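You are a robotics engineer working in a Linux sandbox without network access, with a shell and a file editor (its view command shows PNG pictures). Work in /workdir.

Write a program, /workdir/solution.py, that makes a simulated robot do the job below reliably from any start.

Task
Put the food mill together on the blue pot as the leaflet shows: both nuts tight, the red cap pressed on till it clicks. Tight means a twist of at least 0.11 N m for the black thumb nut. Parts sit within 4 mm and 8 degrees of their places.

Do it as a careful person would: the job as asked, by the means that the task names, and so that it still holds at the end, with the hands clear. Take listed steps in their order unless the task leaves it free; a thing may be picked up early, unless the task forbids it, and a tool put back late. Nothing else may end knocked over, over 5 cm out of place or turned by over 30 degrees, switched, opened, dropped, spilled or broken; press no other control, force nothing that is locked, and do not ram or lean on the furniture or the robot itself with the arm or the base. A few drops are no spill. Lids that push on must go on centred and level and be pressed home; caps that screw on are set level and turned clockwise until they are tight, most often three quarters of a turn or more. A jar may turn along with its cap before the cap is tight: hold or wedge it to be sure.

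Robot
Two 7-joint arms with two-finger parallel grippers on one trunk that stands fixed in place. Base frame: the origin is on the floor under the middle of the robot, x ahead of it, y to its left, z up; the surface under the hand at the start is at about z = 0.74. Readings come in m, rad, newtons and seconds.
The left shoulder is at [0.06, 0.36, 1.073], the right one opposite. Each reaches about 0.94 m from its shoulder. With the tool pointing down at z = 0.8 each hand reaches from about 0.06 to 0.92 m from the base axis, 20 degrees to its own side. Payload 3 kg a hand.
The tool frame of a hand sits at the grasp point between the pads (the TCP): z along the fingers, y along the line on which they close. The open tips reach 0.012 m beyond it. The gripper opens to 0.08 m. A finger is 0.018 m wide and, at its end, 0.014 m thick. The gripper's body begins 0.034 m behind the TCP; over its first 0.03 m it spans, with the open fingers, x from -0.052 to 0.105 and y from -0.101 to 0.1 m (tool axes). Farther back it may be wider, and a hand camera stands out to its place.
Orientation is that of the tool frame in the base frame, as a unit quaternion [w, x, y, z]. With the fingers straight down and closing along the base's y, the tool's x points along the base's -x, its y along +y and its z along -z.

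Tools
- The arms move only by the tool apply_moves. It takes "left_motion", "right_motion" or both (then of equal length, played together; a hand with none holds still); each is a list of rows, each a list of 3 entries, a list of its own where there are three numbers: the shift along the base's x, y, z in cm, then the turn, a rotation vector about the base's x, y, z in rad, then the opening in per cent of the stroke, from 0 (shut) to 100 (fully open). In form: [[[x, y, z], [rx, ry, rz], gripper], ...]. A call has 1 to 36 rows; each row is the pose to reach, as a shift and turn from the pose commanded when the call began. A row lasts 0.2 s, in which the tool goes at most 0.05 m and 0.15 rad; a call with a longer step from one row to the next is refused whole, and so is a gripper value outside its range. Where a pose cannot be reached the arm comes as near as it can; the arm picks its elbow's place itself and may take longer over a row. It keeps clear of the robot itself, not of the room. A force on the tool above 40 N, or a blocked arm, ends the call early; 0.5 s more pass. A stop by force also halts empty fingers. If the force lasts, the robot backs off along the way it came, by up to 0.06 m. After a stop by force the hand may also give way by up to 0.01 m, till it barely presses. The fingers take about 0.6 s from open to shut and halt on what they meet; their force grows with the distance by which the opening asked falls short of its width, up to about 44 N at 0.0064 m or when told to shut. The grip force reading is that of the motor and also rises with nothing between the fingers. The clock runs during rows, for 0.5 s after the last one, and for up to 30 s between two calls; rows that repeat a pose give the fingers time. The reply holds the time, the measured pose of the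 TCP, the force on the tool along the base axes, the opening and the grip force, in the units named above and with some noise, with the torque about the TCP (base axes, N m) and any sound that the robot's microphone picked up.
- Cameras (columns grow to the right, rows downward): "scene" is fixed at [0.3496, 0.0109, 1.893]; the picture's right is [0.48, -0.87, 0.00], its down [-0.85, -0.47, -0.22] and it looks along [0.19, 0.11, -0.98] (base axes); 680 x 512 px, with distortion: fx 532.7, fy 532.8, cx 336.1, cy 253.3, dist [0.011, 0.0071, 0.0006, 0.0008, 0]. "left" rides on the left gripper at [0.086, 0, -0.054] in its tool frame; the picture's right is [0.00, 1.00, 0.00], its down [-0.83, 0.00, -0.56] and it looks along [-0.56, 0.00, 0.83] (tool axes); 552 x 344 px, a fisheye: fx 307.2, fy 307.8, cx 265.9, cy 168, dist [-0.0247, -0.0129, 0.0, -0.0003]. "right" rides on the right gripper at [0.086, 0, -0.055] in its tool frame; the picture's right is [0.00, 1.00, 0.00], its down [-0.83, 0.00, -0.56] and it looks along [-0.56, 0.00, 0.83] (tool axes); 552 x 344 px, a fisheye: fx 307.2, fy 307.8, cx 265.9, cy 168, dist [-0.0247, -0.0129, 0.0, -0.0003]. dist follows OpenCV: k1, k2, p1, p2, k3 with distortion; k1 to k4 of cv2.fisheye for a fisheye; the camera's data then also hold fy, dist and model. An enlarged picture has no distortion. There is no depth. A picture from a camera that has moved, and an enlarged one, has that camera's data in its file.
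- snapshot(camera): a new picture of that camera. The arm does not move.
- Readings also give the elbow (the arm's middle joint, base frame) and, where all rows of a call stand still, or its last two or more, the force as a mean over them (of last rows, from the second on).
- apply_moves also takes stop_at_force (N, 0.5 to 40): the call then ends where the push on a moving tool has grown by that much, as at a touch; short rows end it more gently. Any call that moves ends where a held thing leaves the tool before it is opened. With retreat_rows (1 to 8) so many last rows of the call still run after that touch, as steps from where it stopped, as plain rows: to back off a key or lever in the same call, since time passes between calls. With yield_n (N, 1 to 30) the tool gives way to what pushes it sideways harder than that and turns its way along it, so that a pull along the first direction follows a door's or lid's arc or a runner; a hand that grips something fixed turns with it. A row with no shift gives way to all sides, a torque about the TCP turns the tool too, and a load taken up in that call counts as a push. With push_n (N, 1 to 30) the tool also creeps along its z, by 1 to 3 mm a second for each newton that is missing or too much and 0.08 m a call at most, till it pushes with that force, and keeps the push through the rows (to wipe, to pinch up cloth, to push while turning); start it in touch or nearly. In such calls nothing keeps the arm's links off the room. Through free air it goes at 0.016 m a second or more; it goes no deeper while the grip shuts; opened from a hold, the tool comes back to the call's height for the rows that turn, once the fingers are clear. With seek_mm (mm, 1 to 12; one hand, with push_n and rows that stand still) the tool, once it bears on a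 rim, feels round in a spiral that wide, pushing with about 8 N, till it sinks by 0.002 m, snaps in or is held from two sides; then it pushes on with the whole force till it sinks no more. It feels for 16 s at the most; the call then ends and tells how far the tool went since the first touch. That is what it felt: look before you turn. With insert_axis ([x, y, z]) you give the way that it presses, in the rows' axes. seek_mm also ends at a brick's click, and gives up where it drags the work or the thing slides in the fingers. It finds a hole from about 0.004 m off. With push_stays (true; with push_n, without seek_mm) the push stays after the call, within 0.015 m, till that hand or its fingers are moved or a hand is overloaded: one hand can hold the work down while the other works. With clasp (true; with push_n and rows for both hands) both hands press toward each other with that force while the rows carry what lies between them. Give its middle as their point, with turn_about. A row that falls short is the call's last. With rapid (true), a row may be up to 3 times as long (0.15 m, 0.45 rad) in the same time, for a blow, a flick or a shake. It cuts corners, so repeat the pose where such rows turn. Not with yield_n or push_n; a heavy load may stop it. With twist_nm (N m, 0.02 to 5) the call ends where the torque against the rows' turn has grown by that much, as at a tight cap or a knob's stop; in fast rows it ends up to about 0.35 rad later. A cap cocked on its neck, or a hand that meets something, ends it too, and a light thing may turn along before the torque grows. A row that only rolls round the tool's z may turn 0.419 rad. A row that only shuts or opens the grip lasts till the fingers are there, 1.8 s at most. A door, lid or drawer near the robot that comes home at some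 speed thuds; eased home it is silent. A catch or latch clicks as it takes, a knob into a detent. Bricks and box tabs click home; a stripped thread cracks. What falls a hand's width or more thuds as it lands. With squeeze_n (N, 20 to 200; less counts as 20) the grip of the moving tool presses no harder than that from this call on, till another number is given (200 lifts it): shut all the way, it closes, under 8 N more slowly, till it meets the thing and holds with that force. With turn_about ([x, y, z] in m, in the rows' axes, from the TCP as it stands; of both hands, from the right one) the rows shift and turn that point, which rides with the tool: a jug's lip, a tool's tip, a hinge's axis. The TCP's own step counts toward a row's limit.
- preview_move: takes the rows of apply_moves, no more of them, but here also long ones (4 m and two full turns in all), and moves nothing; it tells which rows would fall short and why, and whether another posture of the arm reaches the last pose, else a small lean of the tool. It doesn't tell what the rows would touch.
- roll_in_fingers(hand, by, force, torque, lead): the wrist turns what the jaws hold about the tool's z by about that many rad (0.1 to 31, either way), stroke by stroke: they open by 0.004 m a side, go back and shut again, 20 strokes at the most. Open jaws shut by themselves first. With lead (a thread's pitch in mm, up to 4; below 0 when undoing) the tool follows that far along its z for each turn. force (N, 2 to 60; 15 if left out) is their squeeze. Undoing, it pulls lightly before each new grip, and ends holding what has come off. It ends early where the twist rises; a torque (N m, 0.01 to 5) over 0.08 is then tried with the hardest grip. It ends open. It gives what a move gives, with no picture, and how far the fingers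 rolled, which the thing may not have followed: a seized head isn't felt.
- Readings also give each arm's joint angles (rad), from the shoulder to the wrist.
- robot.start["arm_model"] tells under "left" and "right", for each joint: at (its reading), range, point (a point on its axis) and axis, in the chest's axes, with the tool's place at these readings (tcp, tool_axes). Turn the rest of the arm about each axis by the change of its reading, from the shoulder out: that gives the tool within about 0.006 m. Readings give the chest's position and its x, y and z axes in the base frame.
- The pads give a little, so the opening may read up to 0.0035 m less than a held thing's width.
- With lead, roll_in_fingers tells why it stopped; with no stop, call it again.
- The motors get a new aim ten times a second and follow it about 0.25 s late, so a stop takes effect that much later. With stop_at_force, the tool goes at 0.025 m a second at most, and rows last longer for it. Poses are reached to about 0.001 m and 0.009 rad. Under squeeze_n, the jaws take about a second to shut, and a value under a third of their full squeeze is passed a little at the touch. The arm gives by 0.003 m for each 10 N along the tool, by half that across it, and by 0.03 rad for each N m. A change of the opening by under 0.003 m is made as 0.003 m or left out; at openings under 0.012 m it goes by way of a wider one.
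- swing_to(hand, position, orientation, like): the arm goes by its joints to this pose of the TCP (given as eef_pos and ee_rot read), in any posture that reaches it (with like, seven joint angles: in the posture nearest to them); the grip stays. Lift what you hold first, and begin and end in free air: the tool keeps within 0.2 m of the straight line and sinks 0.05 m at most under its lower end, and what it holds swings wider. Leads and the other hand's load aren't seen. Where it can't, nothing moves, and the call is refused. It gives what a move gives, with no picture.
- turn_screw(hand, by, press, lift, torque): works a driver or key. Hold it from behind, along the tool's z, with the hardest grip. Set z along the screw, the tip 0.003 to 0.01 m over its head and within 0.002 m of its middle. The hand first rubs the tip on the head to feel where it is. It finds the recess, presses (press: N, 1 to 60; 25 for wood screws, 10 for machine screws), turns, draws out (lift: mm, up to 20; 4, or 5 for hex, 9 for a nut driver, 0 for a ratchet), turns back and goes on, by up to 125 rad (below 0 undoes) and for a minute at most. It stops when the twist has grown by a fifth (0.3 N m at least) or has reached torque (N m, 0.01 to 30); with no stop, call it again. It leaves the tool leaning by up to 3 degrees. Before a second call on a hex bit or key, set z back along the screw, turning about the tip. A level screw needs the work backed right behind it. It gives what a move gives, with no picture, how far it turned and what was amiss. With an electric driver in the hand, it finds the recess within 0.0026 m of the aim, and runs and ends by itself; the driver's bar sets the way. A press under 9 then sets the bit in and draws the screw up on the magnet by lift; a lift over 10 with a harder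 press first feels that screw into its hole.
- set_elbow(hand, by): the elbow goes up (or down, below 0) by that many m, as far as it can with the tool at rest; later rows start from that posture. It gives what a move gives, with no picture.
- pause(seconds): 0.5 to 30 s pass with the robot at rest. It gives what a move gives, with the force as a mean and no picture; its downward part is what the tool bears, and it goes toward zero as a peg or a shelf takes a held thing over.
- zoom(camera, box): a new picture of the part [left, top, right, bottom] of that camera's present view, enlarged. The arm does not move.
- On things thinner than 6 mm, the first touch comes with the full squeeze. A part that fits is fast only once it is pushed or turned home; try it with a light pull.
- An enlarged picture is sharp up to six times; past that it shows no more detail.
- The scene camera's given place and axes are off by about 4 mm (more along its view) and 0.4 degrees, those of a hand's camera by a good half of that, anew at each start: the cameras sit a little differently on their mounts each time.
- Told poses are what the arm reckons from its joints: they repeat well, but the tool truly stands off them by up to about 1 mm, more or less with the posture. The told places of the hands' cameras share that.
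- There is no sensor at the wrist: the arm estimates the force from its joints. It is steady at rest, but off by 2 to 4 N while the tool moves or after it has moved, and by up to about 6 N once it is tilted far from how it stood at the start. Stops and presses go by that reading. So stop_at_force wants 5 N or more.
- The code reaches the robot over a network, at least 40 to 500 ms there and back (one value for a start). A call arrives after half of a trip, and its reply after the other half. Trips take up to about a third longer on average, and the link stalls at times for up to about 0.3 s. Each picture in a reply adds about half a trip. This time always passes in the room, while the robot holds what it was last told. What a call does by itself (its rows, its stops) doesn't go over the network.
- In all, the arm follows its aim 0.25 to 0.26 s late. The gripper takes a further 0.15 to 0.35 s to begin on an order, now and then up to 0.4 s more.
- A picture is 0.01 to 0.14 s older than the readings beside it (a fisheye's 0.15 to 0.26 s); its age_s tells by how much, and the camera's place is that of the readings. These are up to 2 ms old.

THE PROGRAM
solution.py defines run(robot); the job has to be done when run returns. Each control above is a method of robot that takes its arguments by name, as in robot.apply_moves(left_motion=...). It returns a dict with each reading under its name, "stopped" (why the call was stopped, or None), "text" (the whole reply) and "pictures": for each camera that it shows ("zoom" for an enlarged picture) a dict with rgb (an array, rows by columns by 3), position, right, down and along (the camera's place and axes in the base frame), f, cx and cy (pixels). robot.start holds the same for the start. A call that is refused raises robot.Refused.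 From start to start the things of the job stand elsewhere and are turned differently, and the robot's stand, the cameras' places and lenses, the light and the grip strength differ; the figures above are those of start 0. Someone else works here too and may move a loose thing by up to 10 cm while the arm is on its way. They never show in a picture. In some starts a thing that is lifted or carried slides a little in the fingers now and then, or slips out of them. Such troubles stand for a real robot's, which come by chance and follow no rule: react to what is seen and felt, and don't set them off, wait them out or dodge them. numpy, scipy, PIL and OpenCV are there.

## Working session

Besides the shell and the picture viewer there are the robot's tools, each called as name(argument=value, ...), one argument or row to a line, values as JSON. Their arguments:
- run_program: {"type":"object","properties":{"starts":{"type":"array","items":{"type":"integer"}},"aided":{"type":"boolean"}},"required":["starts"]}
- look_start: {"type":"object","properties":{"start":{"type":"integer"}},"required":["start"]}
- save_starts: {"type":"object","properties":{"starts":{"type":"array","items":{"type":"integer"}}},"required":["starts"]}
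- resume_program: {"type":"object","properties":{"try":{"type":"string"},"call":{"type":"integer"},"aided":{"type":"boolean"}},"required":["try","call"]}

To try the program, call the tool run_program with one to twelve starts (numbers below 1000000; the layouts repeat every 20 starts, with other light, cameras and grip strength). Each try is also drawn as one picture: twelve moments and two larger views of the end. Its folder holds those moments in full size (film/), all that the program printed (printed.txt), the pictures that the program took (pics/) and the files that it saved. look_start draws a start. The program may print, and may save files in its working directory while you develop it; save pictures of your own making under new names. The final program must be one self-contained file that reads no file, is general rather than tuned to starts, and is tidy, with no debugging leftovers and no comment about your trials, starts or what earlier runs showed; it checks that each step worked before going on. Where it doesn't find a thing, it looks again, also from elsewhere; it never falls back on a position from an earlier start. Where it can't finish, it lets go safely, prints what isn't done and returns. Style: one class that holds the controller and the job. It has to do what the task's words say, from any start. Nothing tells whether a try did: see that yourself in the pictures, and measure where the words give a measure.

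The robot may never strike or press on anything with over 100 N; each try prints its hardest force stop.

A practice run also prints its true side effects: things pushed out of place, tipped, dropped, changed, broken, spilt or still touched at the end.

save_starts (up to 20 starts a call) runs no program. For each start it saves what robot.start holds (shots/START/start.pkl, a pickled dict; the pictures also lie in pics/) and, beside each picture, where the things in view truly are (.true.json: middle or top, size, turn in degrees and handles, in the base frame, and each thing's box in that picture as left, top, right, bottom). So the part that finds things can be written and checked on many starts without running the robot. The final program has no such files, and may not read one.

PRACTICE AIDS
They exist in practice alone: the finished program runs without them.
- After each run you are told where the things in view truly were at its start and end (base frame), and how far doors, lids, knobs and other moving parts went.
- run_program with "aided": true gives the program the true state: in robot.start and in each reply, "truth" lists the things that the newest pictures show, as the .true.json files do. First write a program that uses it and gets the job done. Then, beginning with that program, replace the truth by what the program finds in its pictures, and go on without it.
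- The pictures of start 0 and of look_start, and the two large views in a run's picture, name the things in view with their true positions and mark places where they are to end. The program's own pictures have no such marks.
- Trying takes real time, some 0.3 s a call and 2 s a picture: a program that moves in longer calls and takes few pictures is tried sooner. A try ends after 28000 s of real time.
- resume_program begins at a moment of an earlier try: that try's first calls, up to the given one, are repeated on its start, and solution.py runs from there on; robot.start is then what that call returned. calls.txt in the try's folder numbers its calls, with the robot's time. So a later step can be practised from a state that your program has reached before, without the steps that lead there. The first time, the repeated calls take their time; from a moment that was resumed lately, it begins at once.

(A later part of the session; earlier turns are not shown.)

```bash
cd /workdir && cat src/30_vision.py src/35_survey.py
```

```text
# ------------------------------------------------------------------ vision
# A view holds a picture, the camera's pose (x right, y down, z along), its
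# lens, and what may stand in the way: pairs of solids and their pose.

def told_camera(picture):
    axes = np.array([picture["right"], picture["down"], picture["along"]]).T
    return pose(picture["position"], Rotation.from_matrix(axes).as_rotvec())


def make_view(picture, camera, blockers=()):
    tone = np.log(picture["rgb"].astype(np.float32) + 20)
    return SimpleNamespace(rgb=picture["rgb"], tone=tone, camera=camera, f=picture["f"],
                           centre=np.array([picture["cx"], picture["cy"]]), blockers=list(blockers), fields={})


def fisheye_pixels(lens, points):
    """Pixels of points given in a hand camera's frame."""
    off_axis = np.hypot(points[..., 0], points[..., 1]) + 1e-12
    angle = np.arctan2(off_axis, points[..., 2])
    scale = angle * np.polyval(list(lens["dist"][::-1]) + [1], angle ** 2) / off_axis
    return np.stack([lens["f"] * scale * points[..., 0] + lens["cx"],
                     lens["fy"] * scale * points[..., 1] + lens["cy"]], -1)


def edge_field(tone, faint=0.02):
    """Edge direction as a doubled angle; its size goes toward 1 on a clear edge."""
    tone = cv2.GaussianBlur(tone, (0, 0), 1.0)
    gx, gy = (cv2.Sobel(tone, cv2.CV_32F, *order, scale=0.125) for order in ((1, 0), (0, 1)))
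    xx, yy, xy = (gx * gx).mean(-1), (gy * gy).mean(-1), (gx * gy).mean(-1)
    return np.stack([xx - yy, 2 * xy], -1) / (xx + yy + faint ** 2)[..., None]


def project(edges, poses, view):
    """Pixels and normals of edge samples, for each of several poses."""
    local = (inverse(view.camera) @ poses).astype(np.float32 if len(poses) > 9 else float)
    turn, edges = local[:, :3, :3].transpose(0, 2, 1), edges.astype(local.dtype)
    points = edges[:, :3] @ turn + local[:, None, :3, 3]
    along = edges[:, 3:6] @ turn
    across = np.cross(along, points)
    walls = edges[:, 6] != 0
    if walls.any():
        radius, side = edges[walls, 6], across[:, walls]
        points[:, walls] += side * (radius / np.sqrt(np.maximum((side ** 2).sum(-1) - radius ** 2, 1e-6)))[..., None]
        across[:, walls] = np.cross(along[:, walls], points[:, walls])
    pixels = points[..., :2] / np.maximum(points[..., 2:], 1e-3) * view.f + view.centre.astype(local.dtype)
    return pixels, across[..., :2] / (np.hypot(across[..., :1], across[..., 1:2]) + 1e-12)


def visible(part, at, view):
    """Which edge samples are in the picture and not hidden."""
    eye = view.camera[:3, 3]
    points, along = carry(at, part.edges[:, :3]), part.edges[:, 3:6] @ at[:3, :3].T
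    side = np.cross(along, points - eye)
    squarely = length(side) / length(points - eye)
    points = points + side / (length(side)[:, None] + 1e-9) * part.edges[:, 6:] * 1.06
    toward = (eye - points) / length(eye - points)[:, None]
    steps = np.r_[np.arange(0.7, 12, 1.0), np.arange(12, 60, 2.0), np.arange(60, 200, 3.0)] * MM
    rays = points[:, None] + toward[:, None] * steps[:, None]
    seen = (squarely > 0.2) & (gap(part.solids, carry(inverse(at), rays)).min(1) > -0.1 * MM)
    rays = rays[:, steps < length(eye - points).max()].astype(np.float32)
    for solids, place in view.blockers:
        seen[seen] = gap(solids, carry(inverse(place), rays[seen])).min(1, initial=1.0) > -0.1 * MM
    pixels = project(part.edges, at[None], view)[0][0]
    return seen & (pixels > 3).all(1) & (pixels < np.array(view.rgb.shape[1::-1]) - 4).all(1)


def moved(poses, steps, frame):
    """Poses after small steps (shift, turn) along the axes of a frame and about its origin."""
    change = np.tile(np.eye(4), (len(steps), 1, 1))
    change[:, :3, :3] = Rotation.from_rotvec(steps[:, 3:]).as_matrix()
    change[:, :3, 3] = steps[:, :3]
    return frame @ change @ inverse(frame) @ poses


def agreement(edges, poses, view, grain):
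    """Summed agreement of edge samples with the picture at a grain in metres, per pose."""
    distance = length(poses[0, :3, 3] - view.camera[:3, 3])
    shrink = 2 ** max(0, round(2 * np.log2(grain * view.f / distance)) / 2)
    if shrink not in view.fields:
        small = cv2.resize(view.tone, None, fx=1 / shrink, fy=1 / shrink, interpolation=cv2.INTER_AREA)
        view.fields[shrink] = np.pad(edge_field(small), ((1, 1), (1, 1), (0, 0)))
    field, sums = view.fields[shrink], []
    for start in range(0, len(poses), 2000):
        pixels, normals = project(edges, poses[start:start + 2000], view)
        index = np.clip((pixels + 0.5) / shrink + 1, 0, np.array(field.shape[1::-1]) - 1).astype(np.int32)
        found = field.reshape(-1, 2)[index[..., 1] * field.shape[1] + index[..., 0]]
        nx, ny = normals[..., 0], normals[..., 1]
        match = np.maximum(found[..., 0] * (nx * nx - ny * ny) + found[..., 1] * 2 * nx * ny, 0)
        sums.append((match ** 3).sum(1))
    return np.concatenate(sums)


def search(part, start, views, spread, frame, tries):
    """The best step from a pose within a spread, by breeding from coarse to fine."""
    random = np.random.default_rng(0)
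    lever = np.r_[1, 1, 1, np.full(3, length(carry(inverse(frame) @ start, part.cloud)).max())]
    grain = np.clip((spread * lever).max() / 6, 0.2 * MM, part.radius / 18)
    steps = random.uniform(-1, 1, (tries, 6)) * spread
    steps[0] = 0
    best = steps[0]
    for generation in range(9):
        if generation % 3 == 0:
            loose = generation == 0 and spread[3:].max() > 20 * DEG
            seen = [visible(part, moved(start, best[None], frame)[0], view) | loose for view in views]
        poses = moved(start, steps, frame)
        thin = 1 + len(steps) // 5000
        score = sum(agreement(part.edges[shown][::thin], poses, view, grain) for view, shown in zip(views, seen))
        parents = steps[np.argsort(-score)[:max(12, len(steps) // (20 if generation < 2 else 10))]]
        best = parents[0]
        count = max(300, len(steps) // 2)
        jitter = random.normal(size=(count, 6)) * np.minimum(grain * 1.2 / lever, spread / 2)
        steps = np.vstack([parents, np.clip(parents[random.integers(len(parents), size=count)] + jitter, -spread, spread)])
        if generation >= 2:
            grain = max(grain * 0.72, 0.12 * MM)
    return best


def nearest_edges(view, pixels, normals, reach):
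    """Along each normal, the offset of the likeliest edge and its contrast."""
    offsets = np.arange(-reach - 1.5, reach + 1.6, 0.5)
    profile = 0
    for slide in (-2, -1, 0, 1, 2):
        spots = (pixels + slide * normals[:, ::-1] * [1, -1])[:, None] + offsets[:, None] * normals[:, None]
        spots = spots.astype(np.float32)
        profile = profile + cv2.remap(view.rgb.astype(np.float32), spots[..., 0], spots[..., 1], cv2.INTER_LINEAR,
                                      borderMode=cv2.BORDER_REPLICATE) / 5
    slope = length(profile[:, 4:] - profile[:, :-4])
    contrast = slope / length(profile[:, 4:] + profile[:, :-4] + 40) * 2
    offsets = offsets[3:-3]
    before, here, after = slope[:, :-2], slope[:, 1:-1], slope[:, 2:]
    peaks = (here >= before) & (here > after)
    merit = peaks * np.minimum(contrast[:, 1:-1], 0.15) * np.exp(-(offsets / reach) ** 2)
    row, pick = np.arange(len(pixels)), merit.argmax(1)
    bend = np.minimum((before - 2 * here + after)[row, pick], -1e-6)
    return offsets[pick] + 0.25 * (before - after)[row, pick] / bend, (peaks * contrast[:, 1:-1])[row, pick]


def fit(part, start, views, spread, frame=None, tries=1500):
    """Fit a part's pose to views; returns it with the share of its edges that were found.

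    The spread bounds the shift and turn from start, along the axes of the frame
    (by default the base's axes, at the part's middle).
    """
    spread = np.maximum(np.asarray(spread, float), 1e-7)
    frame = pose(carry(start, part.middle)) if frame is None else frame
    step = search(part, start, views, spread, frame, tries) if tries else np.zeros(6)
    probes = np.vstack([np.zeros(6), np.eye(6) * 1e-5])
    found = []
    for turn, reach in enumerate((5, 4, 3, 2.5, 2.5, 2.5)):
        poses = moved(start, step + probes, frame)
        if turn in (0, 3):
            seen = [part.edges[visible(part, poses[0], view)] for view in views]
        normal, target, found = np.diag(spread ** -2), -step / spread ** 2, []
        for view, edges in zip(views, seen):
            if len(edges) < 8:
                continue
            pixels, normals = project(edges, poses, view)
            offset, contrast = nearest_edges(view, pixels[0], normals[0], reach)
            slope = ((pixels[1:] - pixels[0]) * normals[0]).sum(-1).T / 1e-5
            weight = contrast ** 2 / (contrast ** 2 + 0.05 ** 2) / (1 + (offset / (0.3 * reach)) ** 2) ** 2 / 4
            normal = normal + slope.T @ (slope * weight[:, None])
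            target = target + slope.T @ (weight * offset)
            found.extend((np.abs(offset) < 1.3) & (contrast > 0.03))
        step = step + np.linalg.solve(normal, target)
    return moved(start, step[None], frame)[0], (np.mean(found) if len(found) >= 20 else 0.0)


def looks_like(kind, at, view):
    """Tell the small round parts apart by their colour."""
    if kind not in ("nut", "cap", "sleeve"):
        return True
    part = SHAPES[kind]
    points = carry(inverse(view.camera), carry(at, part.middle))
    middle, size = points[:2] / points[2] * view.f + view.centre, 10 * MM / points[2] * view.f
    rows, columns = np.indices(view.rgb.shape[:2])[:, ::4, ::4]
    radius, colours = np.hypot(columns - middle[0], rows - middle[1]) / size, view.rgb[::4, ::4]
    if not (radius < 0.8).any():
        return False
    own, around = (np.median(colours[zone], 0) + 1.0 for zone in (radius < 0.8, radius > 1.7))
    red, dark = own[0] > 1.9 * own[1], own[1] < 0.62 * around[1]
    return {"cap": red, "nut": dark and not red, "sleeve": not red and own[2] > 0.62 * around[2]}[kind]


# --------------------------------------------------------------- table map
# Wide pictures are laid flat on planes at several heights and averaged. What
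# truly lies at a height agrees between the pictures; prints and shadows fade.

TABLE = 0.74
BOARD = 8 * MM
CELL = 2 * MM
BINS = 8
TINTS = {"nut": (-0.33, -0.33, -0.33), "cap": (1.0, -1.0, 0.0), "sleeve": (-0.5, 0.0, 1.5)}


def table_map(shots, low, high):
    """Edge directions and tints of a region; shots are pairs of a picture and its camera."""
    x, y = np.meshgrid(np.arange(low[0], high[0], CELL), np.arange(low[1], high[1], CELL))
    grid = np.stack([x, y, np.full(x.shape, TABLE)], -1)
    angles = np.arange(BINS) * 2 * np.pi / BINS
    sheets = []
    for picture, camera in shots:
        pixels = fisheye_pixels(picture, carry(inverse(camera), grid)).astype(np.float32)
        clear = (picture["rgb"].shape[1] - 2, picture["cy"] + 0.22 * picture["f"])
        valid = (pixels > 1).all(-1) & (pixels < clear).all(-1)
        valid &= length(grid[..., :2] - camera[:2, 3]) < camera[2, 3] - TABLE
        sharp = 0.4 * CELL * picture["f"] / (camera[2, 3] - TABLE)
        rgb = cv2.remap(cv2.GaussianBlur(picture["rgb"], (0, 0), sharp), pixels[..., 0], pixels[..., 1],
                        cv2.INTER_LINEAR, borderMode=cv2.BORDER_REPLICATE)
        tone = np.log(rgb.astype(np.float32) + 8)
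        edges = np.maximum(edge_field(tone) @ np.float32([np.cos(angles), np.sin(angles)]), 0) ** 3
        tints = (tone - np.log(cv2.medianBlur(rgb, 31).astype(np.float32) + 8)) @ np.float32([*TINTS.values()]).T
        layers = np.dstack([edges, np.clip(tints, 0, 1), np.ones(x.shape)]) * valid[..., None] * 255
        sheets.append((layers.astype(np.uint8), camera[:3, 3]))
    return SimpleNamespace(sheets=sheets, low=np.array(low), size=x.shape, planes={})


def plane(table, height):
    """The averaged layers at a height over the table."""
    key = round(height / (4 * MM))
    if key not in table.planes:
        total = 0
        for layers, eye in table.sheets:
            scale = 1 - key * 4 * MM / (eye[2] - TABLE)
            warp = np.c_[np.eye(2) * scale, (eye[:2] - table.low) / CELL * (1 - scale)]
            total = total + cv2.warpAffine(layers, warp, table.size[::-1]).astype(np.uint16)
        mean = total[..., :-1] * np.float32(255) / (total[..., -1:] + np.float32(150))
        table.planes[key] = np.ascontiguousarray(mean.astype(np.uint8).transpose(2, 0, 1))
    return table.planes[key]


def peaks(table, score, count):
    """Places of the highest peaks of a score map, with their cells."""
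    rows, columns = np.nonzero((score == cv2.dilate(score, np.ones((15, 15), np.uint8))) & (score > 0))
    order = np.argsort(-score[rows, columns])[:count]
    return [(table.low + CELL * np.array([columns[i], rows[i]]), (rows[i], columns[i])) for i in order]


def rest_poses(kind):
    """The ways in which a part commonly stands, relative to the table under it."""
    if kind == "leaflet":
        return [spin(turn) for turn in np.arange(-30, 31, 1.0) * DEG]
    part = SHAPES[kind]
    stances = [shift(z=z) for z in (0, BOARD)]
    if kind == "paddle":
        stances += [shift(z=11 * MM)] + [
            pose((0, 0, z * MM), side * lean * DEG * np.array([np.cos(axis * DEG), np.sin(axis * DEG), 0]))
            for lean, axis, z in ((12, 118, 2), (19, 97, 6), (24, 107, 6)) for side in (-1, 1)]
    step = (7 if kind == "paddle" else 5) * MM / part.radius
    return [spin(turn) @ stance for turn in np.arange(0, part.period or step, step) for stance in stances]


def outline_matches(table, kind, count=6):
    """The likeliest poses of a part, each with its score; every stretch of its outline counts."""
    edges = SHAPES[kind].edges
    edges = edges[(edges[:, 6] == 0) & (np.abs(edges[:, 5]) < 0.9) & (edges[:, 2] > 0.5 * MM)]
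    edges = edges[np.linspace(0, len(edges) - 1, 72).astype(int)]
    stances = rest_poses(kind)
    rows, columns = table.size
    best, which = np.zeros(table.size, np.float32), np.zeros(table.size, int)
    for number, stance in enumerate(stances):
        points, along = carry(stance, edges[:, :3]), edges[:, 3:6] @ stance[:3, :3].T
        bins = np.round((np.arctan2(along[:, 1], along[:, 0]) / np.pi + 0.5) * BINS).astype(int) % BINS
        sums = np.full((8, rows, columns), 40, np.uint16)
        for i, (x, y) in enumerate(np.round(points[:, :2] / CELL).astype(int)):
            if abs(x) < columns and abs(y) < rows:
                source = plane(table, points[i, 2])[bins[i], max(y, 0):rows + min(y, 0), max(x, 0):columns + min(x, 0)]
                sums[i // 9, max(-y, 0):rows + min(-y, 0), max(-x, 0):columns + min(-x, 0)] += source
        product = sums.prod(0, dtype=np.float32)
        which[product > best] = number
        best = np.maximum(best, product)
    score = best ** (1 / 8) / (255 * 9)
    return [(score[cell], shift(*place, TABLE) @ stances[which[cell]]) for place, cell in peaks(table, score, count)]


def tint_matches(table, kind, count=25):
    """The likeliest places of a small part, each with its score."""
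    height = BOARD / 2 + 0.7 * SHAPES[kind].height
    layer = plane(table, height)[BINS + list(TINTS).index(kind)].astype(np.float32) / 255
    around = np.max([np.roll(cv2.blur(layer, (5, 5)), (round(11 * np.cos(turn)), round(11 * np.sin(turn))), (0, 1))
                     for turn in np.arange(12) * 30 * DEG], 0)
    score = cv2.GaussianBlur(layer, (0, 0), 2.5) - 0.6 * around
    return [(score[cell], shift(*place, TABLE + BOARD / 2)) for place, cell in peaks(table, score, count)]


def free_spots(table, places, earlier):
    """Flat, empty spots amid the things, each with the radius of its room."""
    outline = np.array([*places, *(spot for spot, _ in earlier)])
    inside = np.zeros(table.size, np.uint8)
    cv2.fillConvexPoly(inside, cv2.convexHull(((outline - table.low) / CELL).astype(np.int32)), 1)
    busy = np.maximum(plane(table, 0)[:BINS].max(0), plane(table, BOARD)[:BINS].max(0)) > 60
    room = cv2.distanceTransform((~busy).astype(np.uint8), cv2.DIST_L2, 5) * CELL * inside
    rows, columns = np.nonzero(room[::10, ::10] > 25 * MM)
    return [(table.low + CELL * 10 * np.array([column, row]), room[10 * row, 10 * column])
            for row, column in zip(rows, columns)]
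```

```bash
cd /workdir && cat src/40_arms.py src/45_steps.py dev/hooks.py dev/lg.sh dev/t20.py
```

```text
# -------------------------------------------------------------------- arms

SIDES = {"left": 1, "right": -1}
SHOULDERS = {hand: np.array([0.06, 0.36 * side, 1.073]) for hand, side in SIDES.items()}
PARKS = {hand: shift(0.36, 0.63 * side, 1.06) @ TOOL_DOWN for hand, side in SIDES.items()}
PARK_JOINTS = [-0.73, -0.5, 0.0, 2.5, 0.0, 1.15, -0.73]
WIDE_OPEN = 0.08
ROLL_RANGE = 140 * DEG


def azimuth(hand, point):
    return np.arctan2(*(point[:2] - SHOULDERS[hand][:2])[::-1])


def easy_yaw(hand, point):
    """The tool's yaw in the middle of the wrist's range."""
    return azimuth(hand, point) - SIDES[hand] * 45 * DEG


def tool_angles(hand, tool):
    """The tool's lean, and its yaw counted the way that the wrist can turn."""
    lean, yaw = swing_and_yaw(tool @ TOOL_DOWN)
    middle = easy_yaw(hand, tool[:3, 3])
    return lean, middle + wrap(yaw - middle)


def wrist_of(hand, tool):
    flange = tool[:3, 3] - 0.207 * tool[:3, 2]
    inward = SHOULDERS[hand] - flange
    inward -= tool[:3, 2] * (inward @ tool[:3, 2])
    return flange + 0.088 * inward / length(inward)


def strain(hand, tool):
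    """How awkward a pose is for an arm; infinite where the arm can't take it."""
    lean, yaw = tool_angles(hand, tool)
    roll = abs(yaw - easy_yaw(hand, tool[:3, 3])) / ROLL_RANGE
    stretch = length(wrist_of(hand, tool) - SHOULDERS[hand])
    if not 0.2 < stretch < 0.705 or roll > 1 or length(lean) > 50 * DEG or tool[1, 3] * SIDES[hand] < -0.3:
        return np.inf
    return roll ** 2 / 2 + (length(lean) / (35 * DEG)) ** 2 + max(0, stretch - 0.67) / 0.04


def leg(hand, start, end, step=45 * MM):
    """The poses of a straight move, one for each row."""
    (lean0, yaw0), (lean1, yaw1) = tool_angles(hand, start), tool_angles(hand, end)
    way, turn = (end - start)[:3, 3], np.hypot(yaw1 - yaw0, length(lean1 - lean0))
    count = int(np.ceil(max(length(way) / step, turn / 0.13, 1)))
    return [pose(start[:3, 3] + part * way, lean0 + part * (lean1 - lean0))
            @ spin(yaw0 + part * (yaw1 - yaw0)) @ TOOL_DOWN for part in np.arange(1, count + 1) / count]


def at_height(tool, height):
    return shift(z=height - tool[2, 3]) @ tool


# ------------------------------------------------------------- the leaflet

def step(base, seat, entry, grip, width, drop=0.0, guide=None):
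    """One step of the leaflet, in millimetres.

    The part's foot goes to seat on its base, centred on the guide if it has one,
    and first meets it entry higher up. It is gripped at the height grip, where it
    is so wide, and is let go drop over its seat.
    """
    return SimpleNamespace(base=base, guide=guide, seat=shift(*np.array(seat) * MM), entry=entry * MM,
                           grip=grip * MM, width=width * MM, drop=drop * MM)


STEPS = {
    "hopper": step("pot", (0, 0, 60), 20, 51.6, 4.0),
    "disc": step("hopper", (0, 0, 3), 12, 22.5, 17.3, drop=2.5),
    "paddle": step("disc", (0, 0, 5), 13, 57, 9.2),
    "sleeve": step("paddle", (0, 0, 24), 62, 27, 19.2, drop=3.5),
    "bar": step("hopper", (0, 0, 60), 25, 13.7, 21.7, guide="paddle"),
    "nut 1": step("bar", (98.1, 0, 8), 13, 15, 23.0, drop=7, guide="stud 1"),
    "nut 2": step("bar", (-98.1, 0, 8), 13, 15, 23.0, drop=7, guide="stud 2"),
    "crank": step("paddle", (0, 0, 62), 24, 15, 19.2),
    "cap": step("paddle", (0, 0, 74), 12, 15, 19.2),
}
LOOK_GAP = 15 * MM
LOOK_ASIDE = 35 * MM
PICK_GAP = 45 * MM
FINGER_PLAY = 16 * MM
OFF_GROOVE = 2.5 * MM
THREAD_LEAD = MM
NUT_TORQUE = 0.2
CAP_FORCE = 30
NUDGES = 0.6 * MM * np.array([(0, 0), (1, 0), (-1, 0), (0, 1), (0, -1), (1.5, 1.5), (-1.5, -1.5), (1.5, -1.5),
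                              (-1.5, 1.5), (2.2, 0), (-2.2, 0)])


def kind_of(name):
    return name.split()[0]


def shape_of(name):
    return SHAPES[kind_of(name)]


def spread_of(name, sideways, upward, tilt, turn):
    """How far a fit may stray, in millimetres and degrees."""
    turn = min(turn * DEG, shape_of(name).period / 2)
    return [sideways * MM, sideways * MM, upward * MM, tilt * DEG, tilt * DEG, turn]


def ways_to_hold(name, at):
    """Tool poses in a part's frame, each with its pitch from the part's axis.

    Round parts are held beside the groove in the pads, in which they can wedge.
    """
    part, spec = shape_of(name), STEPS[name]
    if name == "hopper":
        rim = shift(0, 80 * MM, spec.grip) @ pose(turn=(-33 * DEG, 0, 0))
        return [(spin(turn) @ rim @ spin(flip) @ TOOL_DOWN, 0.0)
                for turn in np.arange(24) * 15 * DEG for flip in (0, np.pi)]
    lean = at[:3, :3].T @ swing_and_yaw(at)[0]
    level = np.arctan2(lean[1], lean[0]) - np.pi / 2
    if tilt_of(at) < 35 * DEG:
        turns, pitches = level + np.arange(24) * 15 * DEG, np.outer([0, 12, 22, 35, 50, 65], (-1, 1)).ravel()[1:]
        middle = min(spec.grip, part.height - 6 * MM)
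        offset = shift(-OFF_GROOVE * (part.period < np.pi or name == "paddle"), 0, middle - spec.grip)
    else:
        turns, pitches = (level, level + np.pi), np.arange(-160, 161, 3)
        middle, offset = part.middle[2] + MM, shift(z=-4 * MM)
    return [(shift(z=middle) @ spin(turn) @ TOOL_DOWN @ pitch(angle) @ offset, angle)
            for turn in ((0, np.pi) if name in ("bar", "crank") else turns) for angle in pitches * DEG]


def blindness(name, grasp):
    """What it costs to hold a part so that it hides its own seat from the camera."""
    facing = np.arctan2(grasp[1, 0], grasp[0, 0])
    if name == "paddle":
        return min(abs(wrap(facing - 150 * DEG, np.pi)) / (25 * DEG), 1.0)
    return np.inf if name == "crank" and abs(facing) < np.pi / 2 else 0.0


# ======================= DEV HOOKS =======================
import pickle, time, os, traceback
np.set_printoptions(precision=1, suppress=True, linewidth=200)
LOG = open('log.txt', 'w')
_print = print
def log(*a): _print(*a, file=LOG, flush=True)
TROUBLES = [0]; MAX_TROUBLES = 4
class Enough(BaseException): pass
def print(*a):
    _print(*a); log('!!', *a); TROUBLES[0] += 1
    if TROUBLES[0] == MAX_TROUBLES: raise Enough()
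class Spy:
    def __init__(s, r): s.r = r; s.n = 0; s.truth = r.start.get('truth', []); s.start = r.start; s.Refused = r.Refused; s.t = 0
    def __getattr__(s, k):
        f = getattr(s.r, k)
        def g(**kw):
            r = f(**kw); s.n += 1; s.t = r.get('t', s.t)
            if r.get('truth'): s.truth = r['truth']
            extra = [x for x in r['text'].split('\n') if not x.startswith(('left_', 'right_', 'chest', 't:', 'left joints', 'right joints', 'stops so', 'stopped in'))]
            if k not in ('zoom', 'snapshot'):
                h = s.h = kw.get('hand') or ('left' if 'left_motion' in kw else 'right' if 'right_motion' in kw else vars(s).get('h', 'left'))
                o = {a: b for a, b in kw.items() if 'motion' not in a}
                if o or extra or VERBOSE: log(f'    #{s.n} t={s.t} {h[0]}', np.array(r[h + '_eef_pos']) * 1000, 'w', r[h + '_gripper_width'], 'F', r[h + '_ft_force'], 'M', r[h + '_ft_torque'], o or '', ' | '.join(extra)[:300])
            return r
        return g
VERBOSE = False
_fit = fit; NF = [0]; CUR = {}
def overlay(part, at, view):
    im = view.rgb.copy(); im = (im * min(3.0, max(1.0, 110 / max(np.median(im), 1)))).clip(0, 255).astype(np.uint8); vis = visible(part, at, view)
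    if vis.sum() < 1: return im
    px, n = project(part.edges[vis], at[None], view); off, c = nearest_edges(view, px[0], n[0], 2.5)
    for p, nn, o, cc in zip(px[0], n[0], off, c):
        t = nn[::-1] * [1, -1] * 2.0
        cv2.line(im, tuple(((p - t) * 16).astype(int)), tuple(((p + t) * 16).astype(int)), (0, 255, 0) if abs(o) < 1.3 and cc > 0.03 else (255, 0, 255), 1, cv2.LINE_AA, 4)
    return im[::-1, ::-1]
def fit(part, start, views, spread, frame=None, tries=1500):
    t0 = time.process_time(); at, q = _fit(part, start, views, spread, frame, tries); NF[0] += 1
    k = ([k for k, v in SHAPES.items() if v is part] + ['fingers'])[0]; spy = CUR['spy']
    tr = [t for t in spy.truth if t['name'].split()[-1] == k and 'centre' in t]; e = ''
    if tr:
        mid = carry(at, part.middle); t = min(tr, key=lambda t: length(mid - t['centre']))
        e = f"err {(mid - t['centre']) * 1000} T.tilt {t['tilt']} T.yaw {t['yaw']}"
    log(f'  fit{NF[0]} #{spy.n} {k} q={q:.2f} at', at[:3, 3] * 1000, 'moved', (at - start)[:3, 3] * 1000, f'tilt {tilt_of(at) / DEG:.1f} yaw {yaw_of(at) / DEG:.1f}', e, f'{time.process_time() - t0:.1f}s')
    pickle.dump(dict(kind=k, start=start, spread=spread, frame=frame, tries=tries, at=at, q=q, truth=tr, views=[dict(jpg=cv2.imencode('.jpg', v.rgb, [1, 95])[1], camera=v.camera, f=v.f, centre=v.centre, blockers=v.blockers) for v in views]), open(f'fit{NF[0]:03d}_{k}.pkl', 'wb'))
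    ims = [overlay(part, at, v) for v in views]; H = max(i.shape[0] for i in ims)
    cv2.imwrite(f'fit{NF[0]:03d}_{k}.jpg', np.hstack([np.pad(i, ((0, H - i.shape[0]), (0, 0), (0, 0))) for i in ims])[..., ::-1])
    return at, q
def traced(name):
    f = getattr(FoodMill, name)
    def g(self, *a, **k):
        log(f'{name} #{self.robot.n} t={self.robot.t} cpu={time.process_time():.0f}', *[x for x in a if isinstance(x, (str, float))], *(['J', [self.reply[h + '_joint angles'][:3] for h in SIDES]] if name in ('install', 'line_up') else []))
        if name in ('install', 'tighten', 'press_cap', 'line_up', 'insert'):
            pickle.dump({k: v for k, v in vars(self).items() if k not in ('robot', 'reply')}, open(f'state_{self.robot.n + CUR.get("n0", 0)}_{name}.pkl', 'wb'))
        r = f(self, *a, **k)
        if name == 'survey': log('   ', {k: (v[:3, 3] * 1000).round().tolist() for k, v in self.at.items()}, len(self.free_spots))
        if name.startswith('plan') and r: log('   ->', r[0], 'pitch/yaw at pick', np.degrees(tool_angles(r[0], self.at[a[0]] @ r[1])[0]), round(np.degrees(tool_angles(r[0], self.at[a[0]] @ r[1])[1])), 'goal', round(np.degrees(r[2])) if np.isscalar(r[2]) else (r[2][:3, 3] * 1000, round(tilt_of(r[2]) / DEG)))
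        return r
    setattr(FoodMill, name, g)
for _n in ('survey', 'install', 'pick', 'line_up', 'insert', 'set_down', 'plan_fitting', 'plan_transfer', 'tighten', 'press_cap', 'release'):
    if hasattr(FoodMill, _n): traced(_n)
def run(robot):
    spy = CUR['spy'] = Spy(robot); t0 = time.time()
    try:
        dev_main(spy)
    except Enough: pass
    except Exception:
        TROUBLES[0] = 99; print(traceback.format_exc()[-1500:])
    TROUBLES[0] = 99; print(f'end t={spy.t} calls={spy.n} cpu={time.process_time():.0f} real={time.time() - t0:.0f}')
def resumed(spy, path):
    m = FoodMill.__new__(FoodMill); m.robot, m.reply = spy, spy.start; vars(m).update(pickle.load(open(path, 'rb')))
    CUR['n0'] = int(os.path.basename(path).split('_')[1]); m.reply = spy.pause(seconds=0.5); return m
def dev_main(spy): FoodMill(spy).assemble()
#!/bin/bash
# lg.sh run pattern before after
grep -n -B${3:-8} -A${4:-8} -m${5:-1} -E "$2" /workdir/runs/$1/log.txt | sed -E "s/\{'stop_at_force': ([0-9]+)\}/sf\1/; s/ T\.tilt/ Tt/; s/ T\.yaw/ Ty/; s/ [0-9.]+s$//; s/ +/ /g" | cut -c1-${W:-250}
import sys,pickle,glob,time; sys.path.insert(0,'/workdir')
from solution import *
np.set_printoptions(precision=3,suppress=True,linewidth=200)
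def st(p):
    m=FoodMill.__new__(FoodMill); vars(m).update(pickle.load(open(p,'rb'))); return m
def show(m,name):
    t=time.time(); r=m.plan_fitting(name)
    kind='fit'
    if not r:
        kind='transfer'
        try: r=m.plan_transfer(name)
        except RuntimeError as e: print(name,e); return
    l,y=tool_angles(r[0],m.at[name]@r[1])
    print(name,kind,r[0],'lean',np.degrees(l).round(),'yaw',round(np.degrees(y)),'pitch',round(180-tilt_of(r[1])/DEG), round(np.degrees(r[2])) if kind=='fit' else (r[2][:3,3],round(tilt_of(r[2])/DEG)),f'{time.time()-t:.1f}s')
if __name__=='__main__':
  for s,name in ((1,'disc'),(5,'disc'),(0,'paddle')):
    f=sorted(glob.glob(f'/workdir/runs/013_start{s}/state_*_install.pkl'),key=lambda x:int(x.split('_')[-2]))[-1]
    m=st(f); show(m,name)
```

```bash
cd /workdir && sed -n 1,270p src/50_job.py
```

```text
# --------------------------------------------------------------------- job

class FoodMill:
    """Drives the robot through the job. A step that goes wrong raises RuntimeError and is begun again."""

    def __init__(self, robot):
        self.robot, self.reply = robot, robot.start
        self.lenses = {hand: robot.start["pictures"][hand] for hand in SIDES}
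        self.mounts = {hand: inverse(self.tool(hand)) @ told_camera(self.lenses[hand]) for hand in SIDES}
        self.calibrated = set()
        self.openings = {hand: WIDE_OPEN for hand in SIDES}
        self.at = {}
        self.seated = []
        self.free_spots = []
        self.load = None

    # ------------------------------------------------------------- moving

    def tool(self, hand):
        w, x, y, z = self.reply[hand + "_ee_rot"]
        return pose(self.reply[hand + "_eef_pos"], Rotation.from_quat([x, y, z, w]).as_rotvec())

    def width(self, hand):
        return self.reply[hand + "_gripper_width"]

    def send(self, hand, steps, **options):
        """Play rows of shifts and turns; returns why they were stopped, if they were."""
        percent = float(np.clip(100 * self.openings[hand] / WIDE_OPEN, 0, 100))
        rows = [[(100 * np.asarray(way, float)).tolist(), np.asarray(turn, float).tolist(), percent]
                for way, turn in steps]
        self.reply = self.robot.apply_moves(**{hand + "_motion": rows}, **options)
        if self.load and self.width(self.load.hand) < STEPS[self.load.name].width / 2:
            raise RuntimeError(f"the {self.load.name} slipped out of the fingers")
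        return self.reply["stopped"]

    def follow(self, hand, poses, batch=22, **options):
        base = self.tool(hand)
        for first in range(0, len(poses), batch):
            part = poses[first:first + batch]
            stopped = self.send(hand, [((at - base)[:3, 3], rotvec(at @ inverse(base))) for at in part], **options)
            if stopped:
                return stopped
            base = part[-1]
        return None

    def go(self, hand, *stations, step=45 * MM, settle=2):
        """Move through stations in free air."""
        poses = [self.tool(hand)]
        for station in stations:
            poses += leg(hand, poses[-1], station, step)
        stopped = self.follow(hand, poses[1:] + poses[-1:] * settle)
        if stopped or length((self.tool(hand) - stations[-1])[:3, 3]) > 8 * MM:
            raise RuntimeError(stopped or f"the {hand} arm fell short")

    def home_in(self, hand, goal):
        """Take a pose as exactly as the arm can."""
        for _ in range(4):
            self.go(hand, goal, step=15 * MM)
            if length((self.tool(hand) - goal)[:2, 3]) < 0.25 * MM:
                break

    def feel(self, hand, goal, force=6, step=MM):
        """Move slowly toward a pose; true if the tool met something on the way."""
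        way = length((goal - self.tool(hand))[:3, 3])
        poses = leg(hand, self.tool(hand), goal, max(step, way / 33))
        return bool(self.follow(hand, poses + poses[-1:], batch=36, stop_at_force=force))

    def set_opening(self, hand, opening):
        self.openings[hand] = opening
        self.send(hand, [(np.zeros(3), np.zeros(3))])

    def clearance(self, hand, tool, opening, without=None, load=None):
        """The least gap between the hand in a pose, with its load, and all that is known."""
        clouds = [carry(at, shape_of(name).cloud) for name, at in self.at.items()
                  if name != without and apart(at, tool) < 0.3 + 2 * shape_of(name).radius]
        cloud = np.vstack(clouds + [np.zeros((1, 3))])
        least = length(cloud - wrist_of(hand, tool)).min() - 70 * MM
        cloud = cloud[length(cloud - tool[:3, 3]) < 0.24]
        least = gap(HAND_BODY + finger_solids(opening), carry(inverse(tool), cloud)).min(initial=least)
        if load:
            least = gap(shape_of(load.name).solids, carry(inverse(tool @ load.pose), cloud)).min(initial=least)
        return least

    def travel(self, hand, goal, settle=2):
        """Go to a pose over the top of everything, with the other hand out of the way."""
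        if goal is not PARKS[hand]:
            self.park("right" if hand == "left" else "left")
        start = self.tool(hand)
        lowest = TABLE + (0.13 if apart(start, goal) > 0.05 else 0.05)
        for height in np.arange(max(min(start[2, 3], goal[2, 3]), lowest), 1.2, 0.02):
            rise, sink = at_height(start, max(height, start[2, 3])), at_height(goal, max(height, goal[2, 3]))
            if all(self.clearance(hand, tool, self.openings[hand] or self.width(hand), load=self.load) > 12 * MM
                   for tool in [rise] + leg(hand, rise, sink, 25 * MM)[:-1]):
                break
        stations = [station for station, end in ((rise, start), (sink, goal)) if station[2, 3] > end[2, 3] + MM]
        self.go(hand, *stations, goal, settle=settle)

    def twisted(self, hand):
        """Whether an arm's elbow has wandered far from the top."""
        return abs(self.reply[hand + "_joint angles"][2]) > 0.7

    def park(self, hand):
        """Take an arm aside, and put its elbow back up."""
        if apart(self.tool(hand), PARKS[hand]) > 0.02:
            self.travel(hand, PARKS[hand], settle=0)
        if self.twisted(hand):
            x, y, z, w = Rotation.from_matrix(PARKS[hand][:3, :3]).as_quat().tolist()
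            self.reply = self.robot.swing_to(hand=hand, position=PARKS[hand][:3, 3].tolist(),
                                             orientation=[w, x, y, z], like=PARK_JOINTS)

    # ------------------------------------------------------------- seeing

    def view(self, hand, point, radius, without=None):
        """An enlarged picture of the surroundings of a point."""
        tool, lens = self.tool(hand), self.lenses[hand]
        camera = tool @ self.mounts[hand]
        local = carry(inverse(camera), point)
        half = max(np.arctan2(radius, length(local)) * lens["f"], 46)
        middle, size = fisheye_pixels(lens, local), np.array(lens["rgb"].shape[1::-1])
        low = np.clip(middle - half, 0, size - 92)
        box = np.r_[low, np.clip(middle + half, low + 92, size)]
        picture = self.robot.zoom(camera=hand, box=[int(side) for side in box])["pictures"]["zoom"]
        things = dict(self.at, **({self.load.name: tool @ self.load.pose} if self.load else {}))
        hidden = (without, "leaflet", "hopper" if without and kind_of(without) == "stud" else None)
        blockers = [(shape_of(name).solids, at) for name, at in things.items()
                    if name not in hidden and length(at[:2, 3] - point[:2]) < 0.2]
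        return make_view(picture, camera, [(finger_solids(self.width(hand)), tool)] + blockers)

    def view_of(self, name, hand, margin):
        part = shape_of(name)
        return self.view(hand, carry(self.at[name], part.middle), max(0.85 * part.radius + margin, 25 * MM), name)

    def calibrate(self, hand):
        """Find how the camera truly sits, from the finger tips in its picture."""
        tool, opening = self.tool(hand), self.width(hand)
        views = [self.view(hand, carry(tool, (0, side * (opening / 2 + 7 * MM), 0)), 22 * MM) for side in (-1, 1)]
        for view in views:
            view.blockers = []
        seen, quality = fit(finger_shape(opening), tool, views, [7 * MM] * 3 + [0.15 * DEG] * 3,
                            views[0].camera, tries=8000)
        if quality > 0.7:
            self.mounts[hand] = inverse(seen) @ views[0].camera
            self.calibrated.add(hand)

    def refine(self, name, views, *spread, tries=1500):
        """Fit a thing near where it is thought to be; returns the pose and the fit's quality."""
        part, start = shape_of(name), self.at[name]
        at, quality = fit(part, start, views, spread_of(name, *spread), start @ shift(*part.middle), tries)
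        return at, quality * looks_like(kind_of(name), at, views[0])

    def identify(self, name, hand):
        """Fit a thing whose place is only roughly known; a small loose one may lie any way up."""
        part, start = shape_of(name), self.at[name]
        view = self.view_of(name, hand, 22 * MM)
        best = self.refine(name, [view], 4, 5, 3, 15, tries=3000)
        if best[1] > 0.75:
            return best
        if kind_of(name) not in TINTS or start[2, 3] > TABLE + 40 * MM:
            return max(best, self.refine(name, [view], 8, 8, 18, 15, tries=15000), key=lambda found: found[1])
        middle = np.r_[carry(start, part.middle)[:2], TABLE + BOARD / 2]
        stances = [shift(z=part.middle[2]) @ pitch(turn) for turn in (0, np.pi)]
        stances += [shift(z=11 * MM) @ spin(turn) @ pitch(np.pi / 2) for turn in np.arange(8) * 45 * DEG]
        for number, stance in enumerate(stances):
            if number == 2 and best[1] > 0.75:
                break
            centre = shift(*middle) @ stance
            at, quality = fit(part, centre @ shift(*-part.middle), [view],
                              spread_of(name, 9, 9, 8 if number < 2 else 26, 15), centre, 6000)
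            if quality > best[1] + 0.04 and looks_like(kind_of(name), at, view):
                best = at, quality
        return best

    def viewpoints(self, name):
        """Hands and poses from which to look at a thing, the nearest first."""
        part = shape_of(name)
        middle = carry(self.at[name], part.middle)
        found = []
        for hand in SIDES:
            bearing = azimuth(hand, middle)
            for turn in (0, -1.1, 1.1):
                for back in (0, 0.05, 0.1):
                    tool = (shift(*middle) @ spin(bearing) @ shift(-back, 0, 0.09 + part.radius)
                            @ spin(turn) @ TOOL_DOWN)
                    if np.isfinite(strain(hand, tool)) and self.clearance(hand, tool, WIDE_OPEN) > 12 * MM:
                        cost = length(middle - SHOULDERS[hand]) + apart(tool, self.tool(hand)) + abs(turn) / 10
                        found.append((cost + 3 * back, hand, tool))
                        break
        return [(hand, tool) for _, hand, tool in sorted(found, key=lambda entry: entry[0])]

    def inspect(self, name):
        """Look closely at a thing where it is thought to be; true if it is there."""
        for hand, tool in self.viewpoints(name)[:2]:
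            self.openings[hand] = WIDE_OPEN
            self.travel(hand, tool)
            at, quality = self.identify(name, hand)
            if quality > 0.6:
                self.at[name] = levelled(at) if tilt_of(at) < 2.5 * DEG else at
                return True
        return False

    def locate(self, name):
        """Make sure of a thing's pose, searching the table if it isn't where it was."""
        false_leads = []
        for attempt in range(4):
            if name in self.at and self.inspect(name):
                return
            if name in self.at:
                false_leads.append((kind_of(name), self.at.pop(name)))
            self.survey(0.03 * (attempt % 3 - 1), false_leads)
        raise RuntimeError(f"the {name} is nowhere to be seen")

    def survey(self, offset=0.0, false_leads=()):
        """Fly both cameras over the table and note where the loose things are."""
        shots = []
        for hand, lanes in (("right", (-0.32, -0.10)), ("left", (0.12, 0.34, 0.56))):
            stations = [(0.40, 22), (0.55, 22), (0.65, 3)]
            self.openings[hand] = WIDE_OPEN
            for y in lanes:
                for x, lean in stations:
                    tool = pitch(lean * DEG) @ TOOL_DOWN
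                    tool[:3, 3] = (x + offset / 2, y + offset, 1.12) - (tool @ self.mounts[hand])[:3, 3]
                    self.travel(hand, tool, settle=1)
                    if hand not in self.calibrated:
                        self.calibrate(hand)
                    shots.append((hand, self.robot.snapshot(camera=hand)["pictures"][hand], self.tool(hand)))
                stations.reverse()
        table = table_map([(picture, tool @ self.mounts[hand]) for hand, picture, tool in shots],
                          (0.2, -0.62), (1.02, 0.8))
        self.at = {name: self.at[name] for name in self.seated if name in self.at}
        for name in ("leaflet", "hopper", "pot", "bar", "crank", "disc", "cap", "nut 1", "nut 2",
                     "paddle", "sleeve", "bush"):
            if name not in self.at:
                self.note_best_match(table, name, false_leads)
        self.free_spots = free_spots(table, [at[:2, 3] for name, at in self.at.items() if name != "leaflet"],
                                     self.free_spots)

    def note_best_match(self, table, name, false_leads):
        kind, part = kind_of(name), shape_of(name)
        matches = [] if kind in ("nut", "cap") else outline_matches(table, kind)
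        matches = [match for match in matches if match[0] > {"leaflet": 0.25, "sleeve": 0.3, "bush": 0.3}.get(kind, 0)]
        for _, at in matches + (tint_matches(table, kind) if kind in TINTS else []):
            middle = carry(at, part.middle)[:2]
            taken = any(length(carry(there, shape_of(other).cloud)[:, :2] - middle).min() < 11 * MM
                        for other, there in self.at.items() if (other, kind) != ("paddle", "bush"))
            if not taken and not any(kind == lead and apart(at, there) < 10 * MM for lead, there in false_leads):
                self.at[name] = at
                return

    # ----------------------------------------------------------- planning

    def grasps(self, name, most_pitch):
        """Ways to take a part, as (cost, hand, tool pose in the part's frame, pitch), the best first."""
        at, part, opening = self.at[name], shape_of(name), STEPS[name].width + FINGER_PLAY
        floor = max(TABLE, carry(at, part.cloud)[:, 2].min() - MM)
        tips = np.array([(x, y, 12 * MM) for x in (-9 * MM, 9 * MM) for y in (-0.03, 0.03)])
        found = []
        for grasp, angle in ways_to_hold(name, at):
            grasp = grasp @ shift(z=-np.clip(floor + MM - carry(at @ grasp, tips)[:, 2].min(), 0, 3 * MM))
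            tool = at @ grasp
            if abs(angle) > most_pitch or carry(tool, HAND_CORNERS)[:, 2].min() < TABLE + BOARD + 1.5 * MM:
                continue
            for hand in SIDES:
                cost = max(strain(hand, tool), strain(hand, tool @ shift(z=-PICK_GAP)))
                if np.isfinite(cost):
                    around = min(self.clearance(hand, tool @ shift(z=-back), opening, without=name)
                                 for back in (0, PICK_GAP))
                    own = gap(HAND_BODY + finger_solids(opening), carry(inverse(grasp), part.cloud)).min()
                    if min(around, own) > MM:
```

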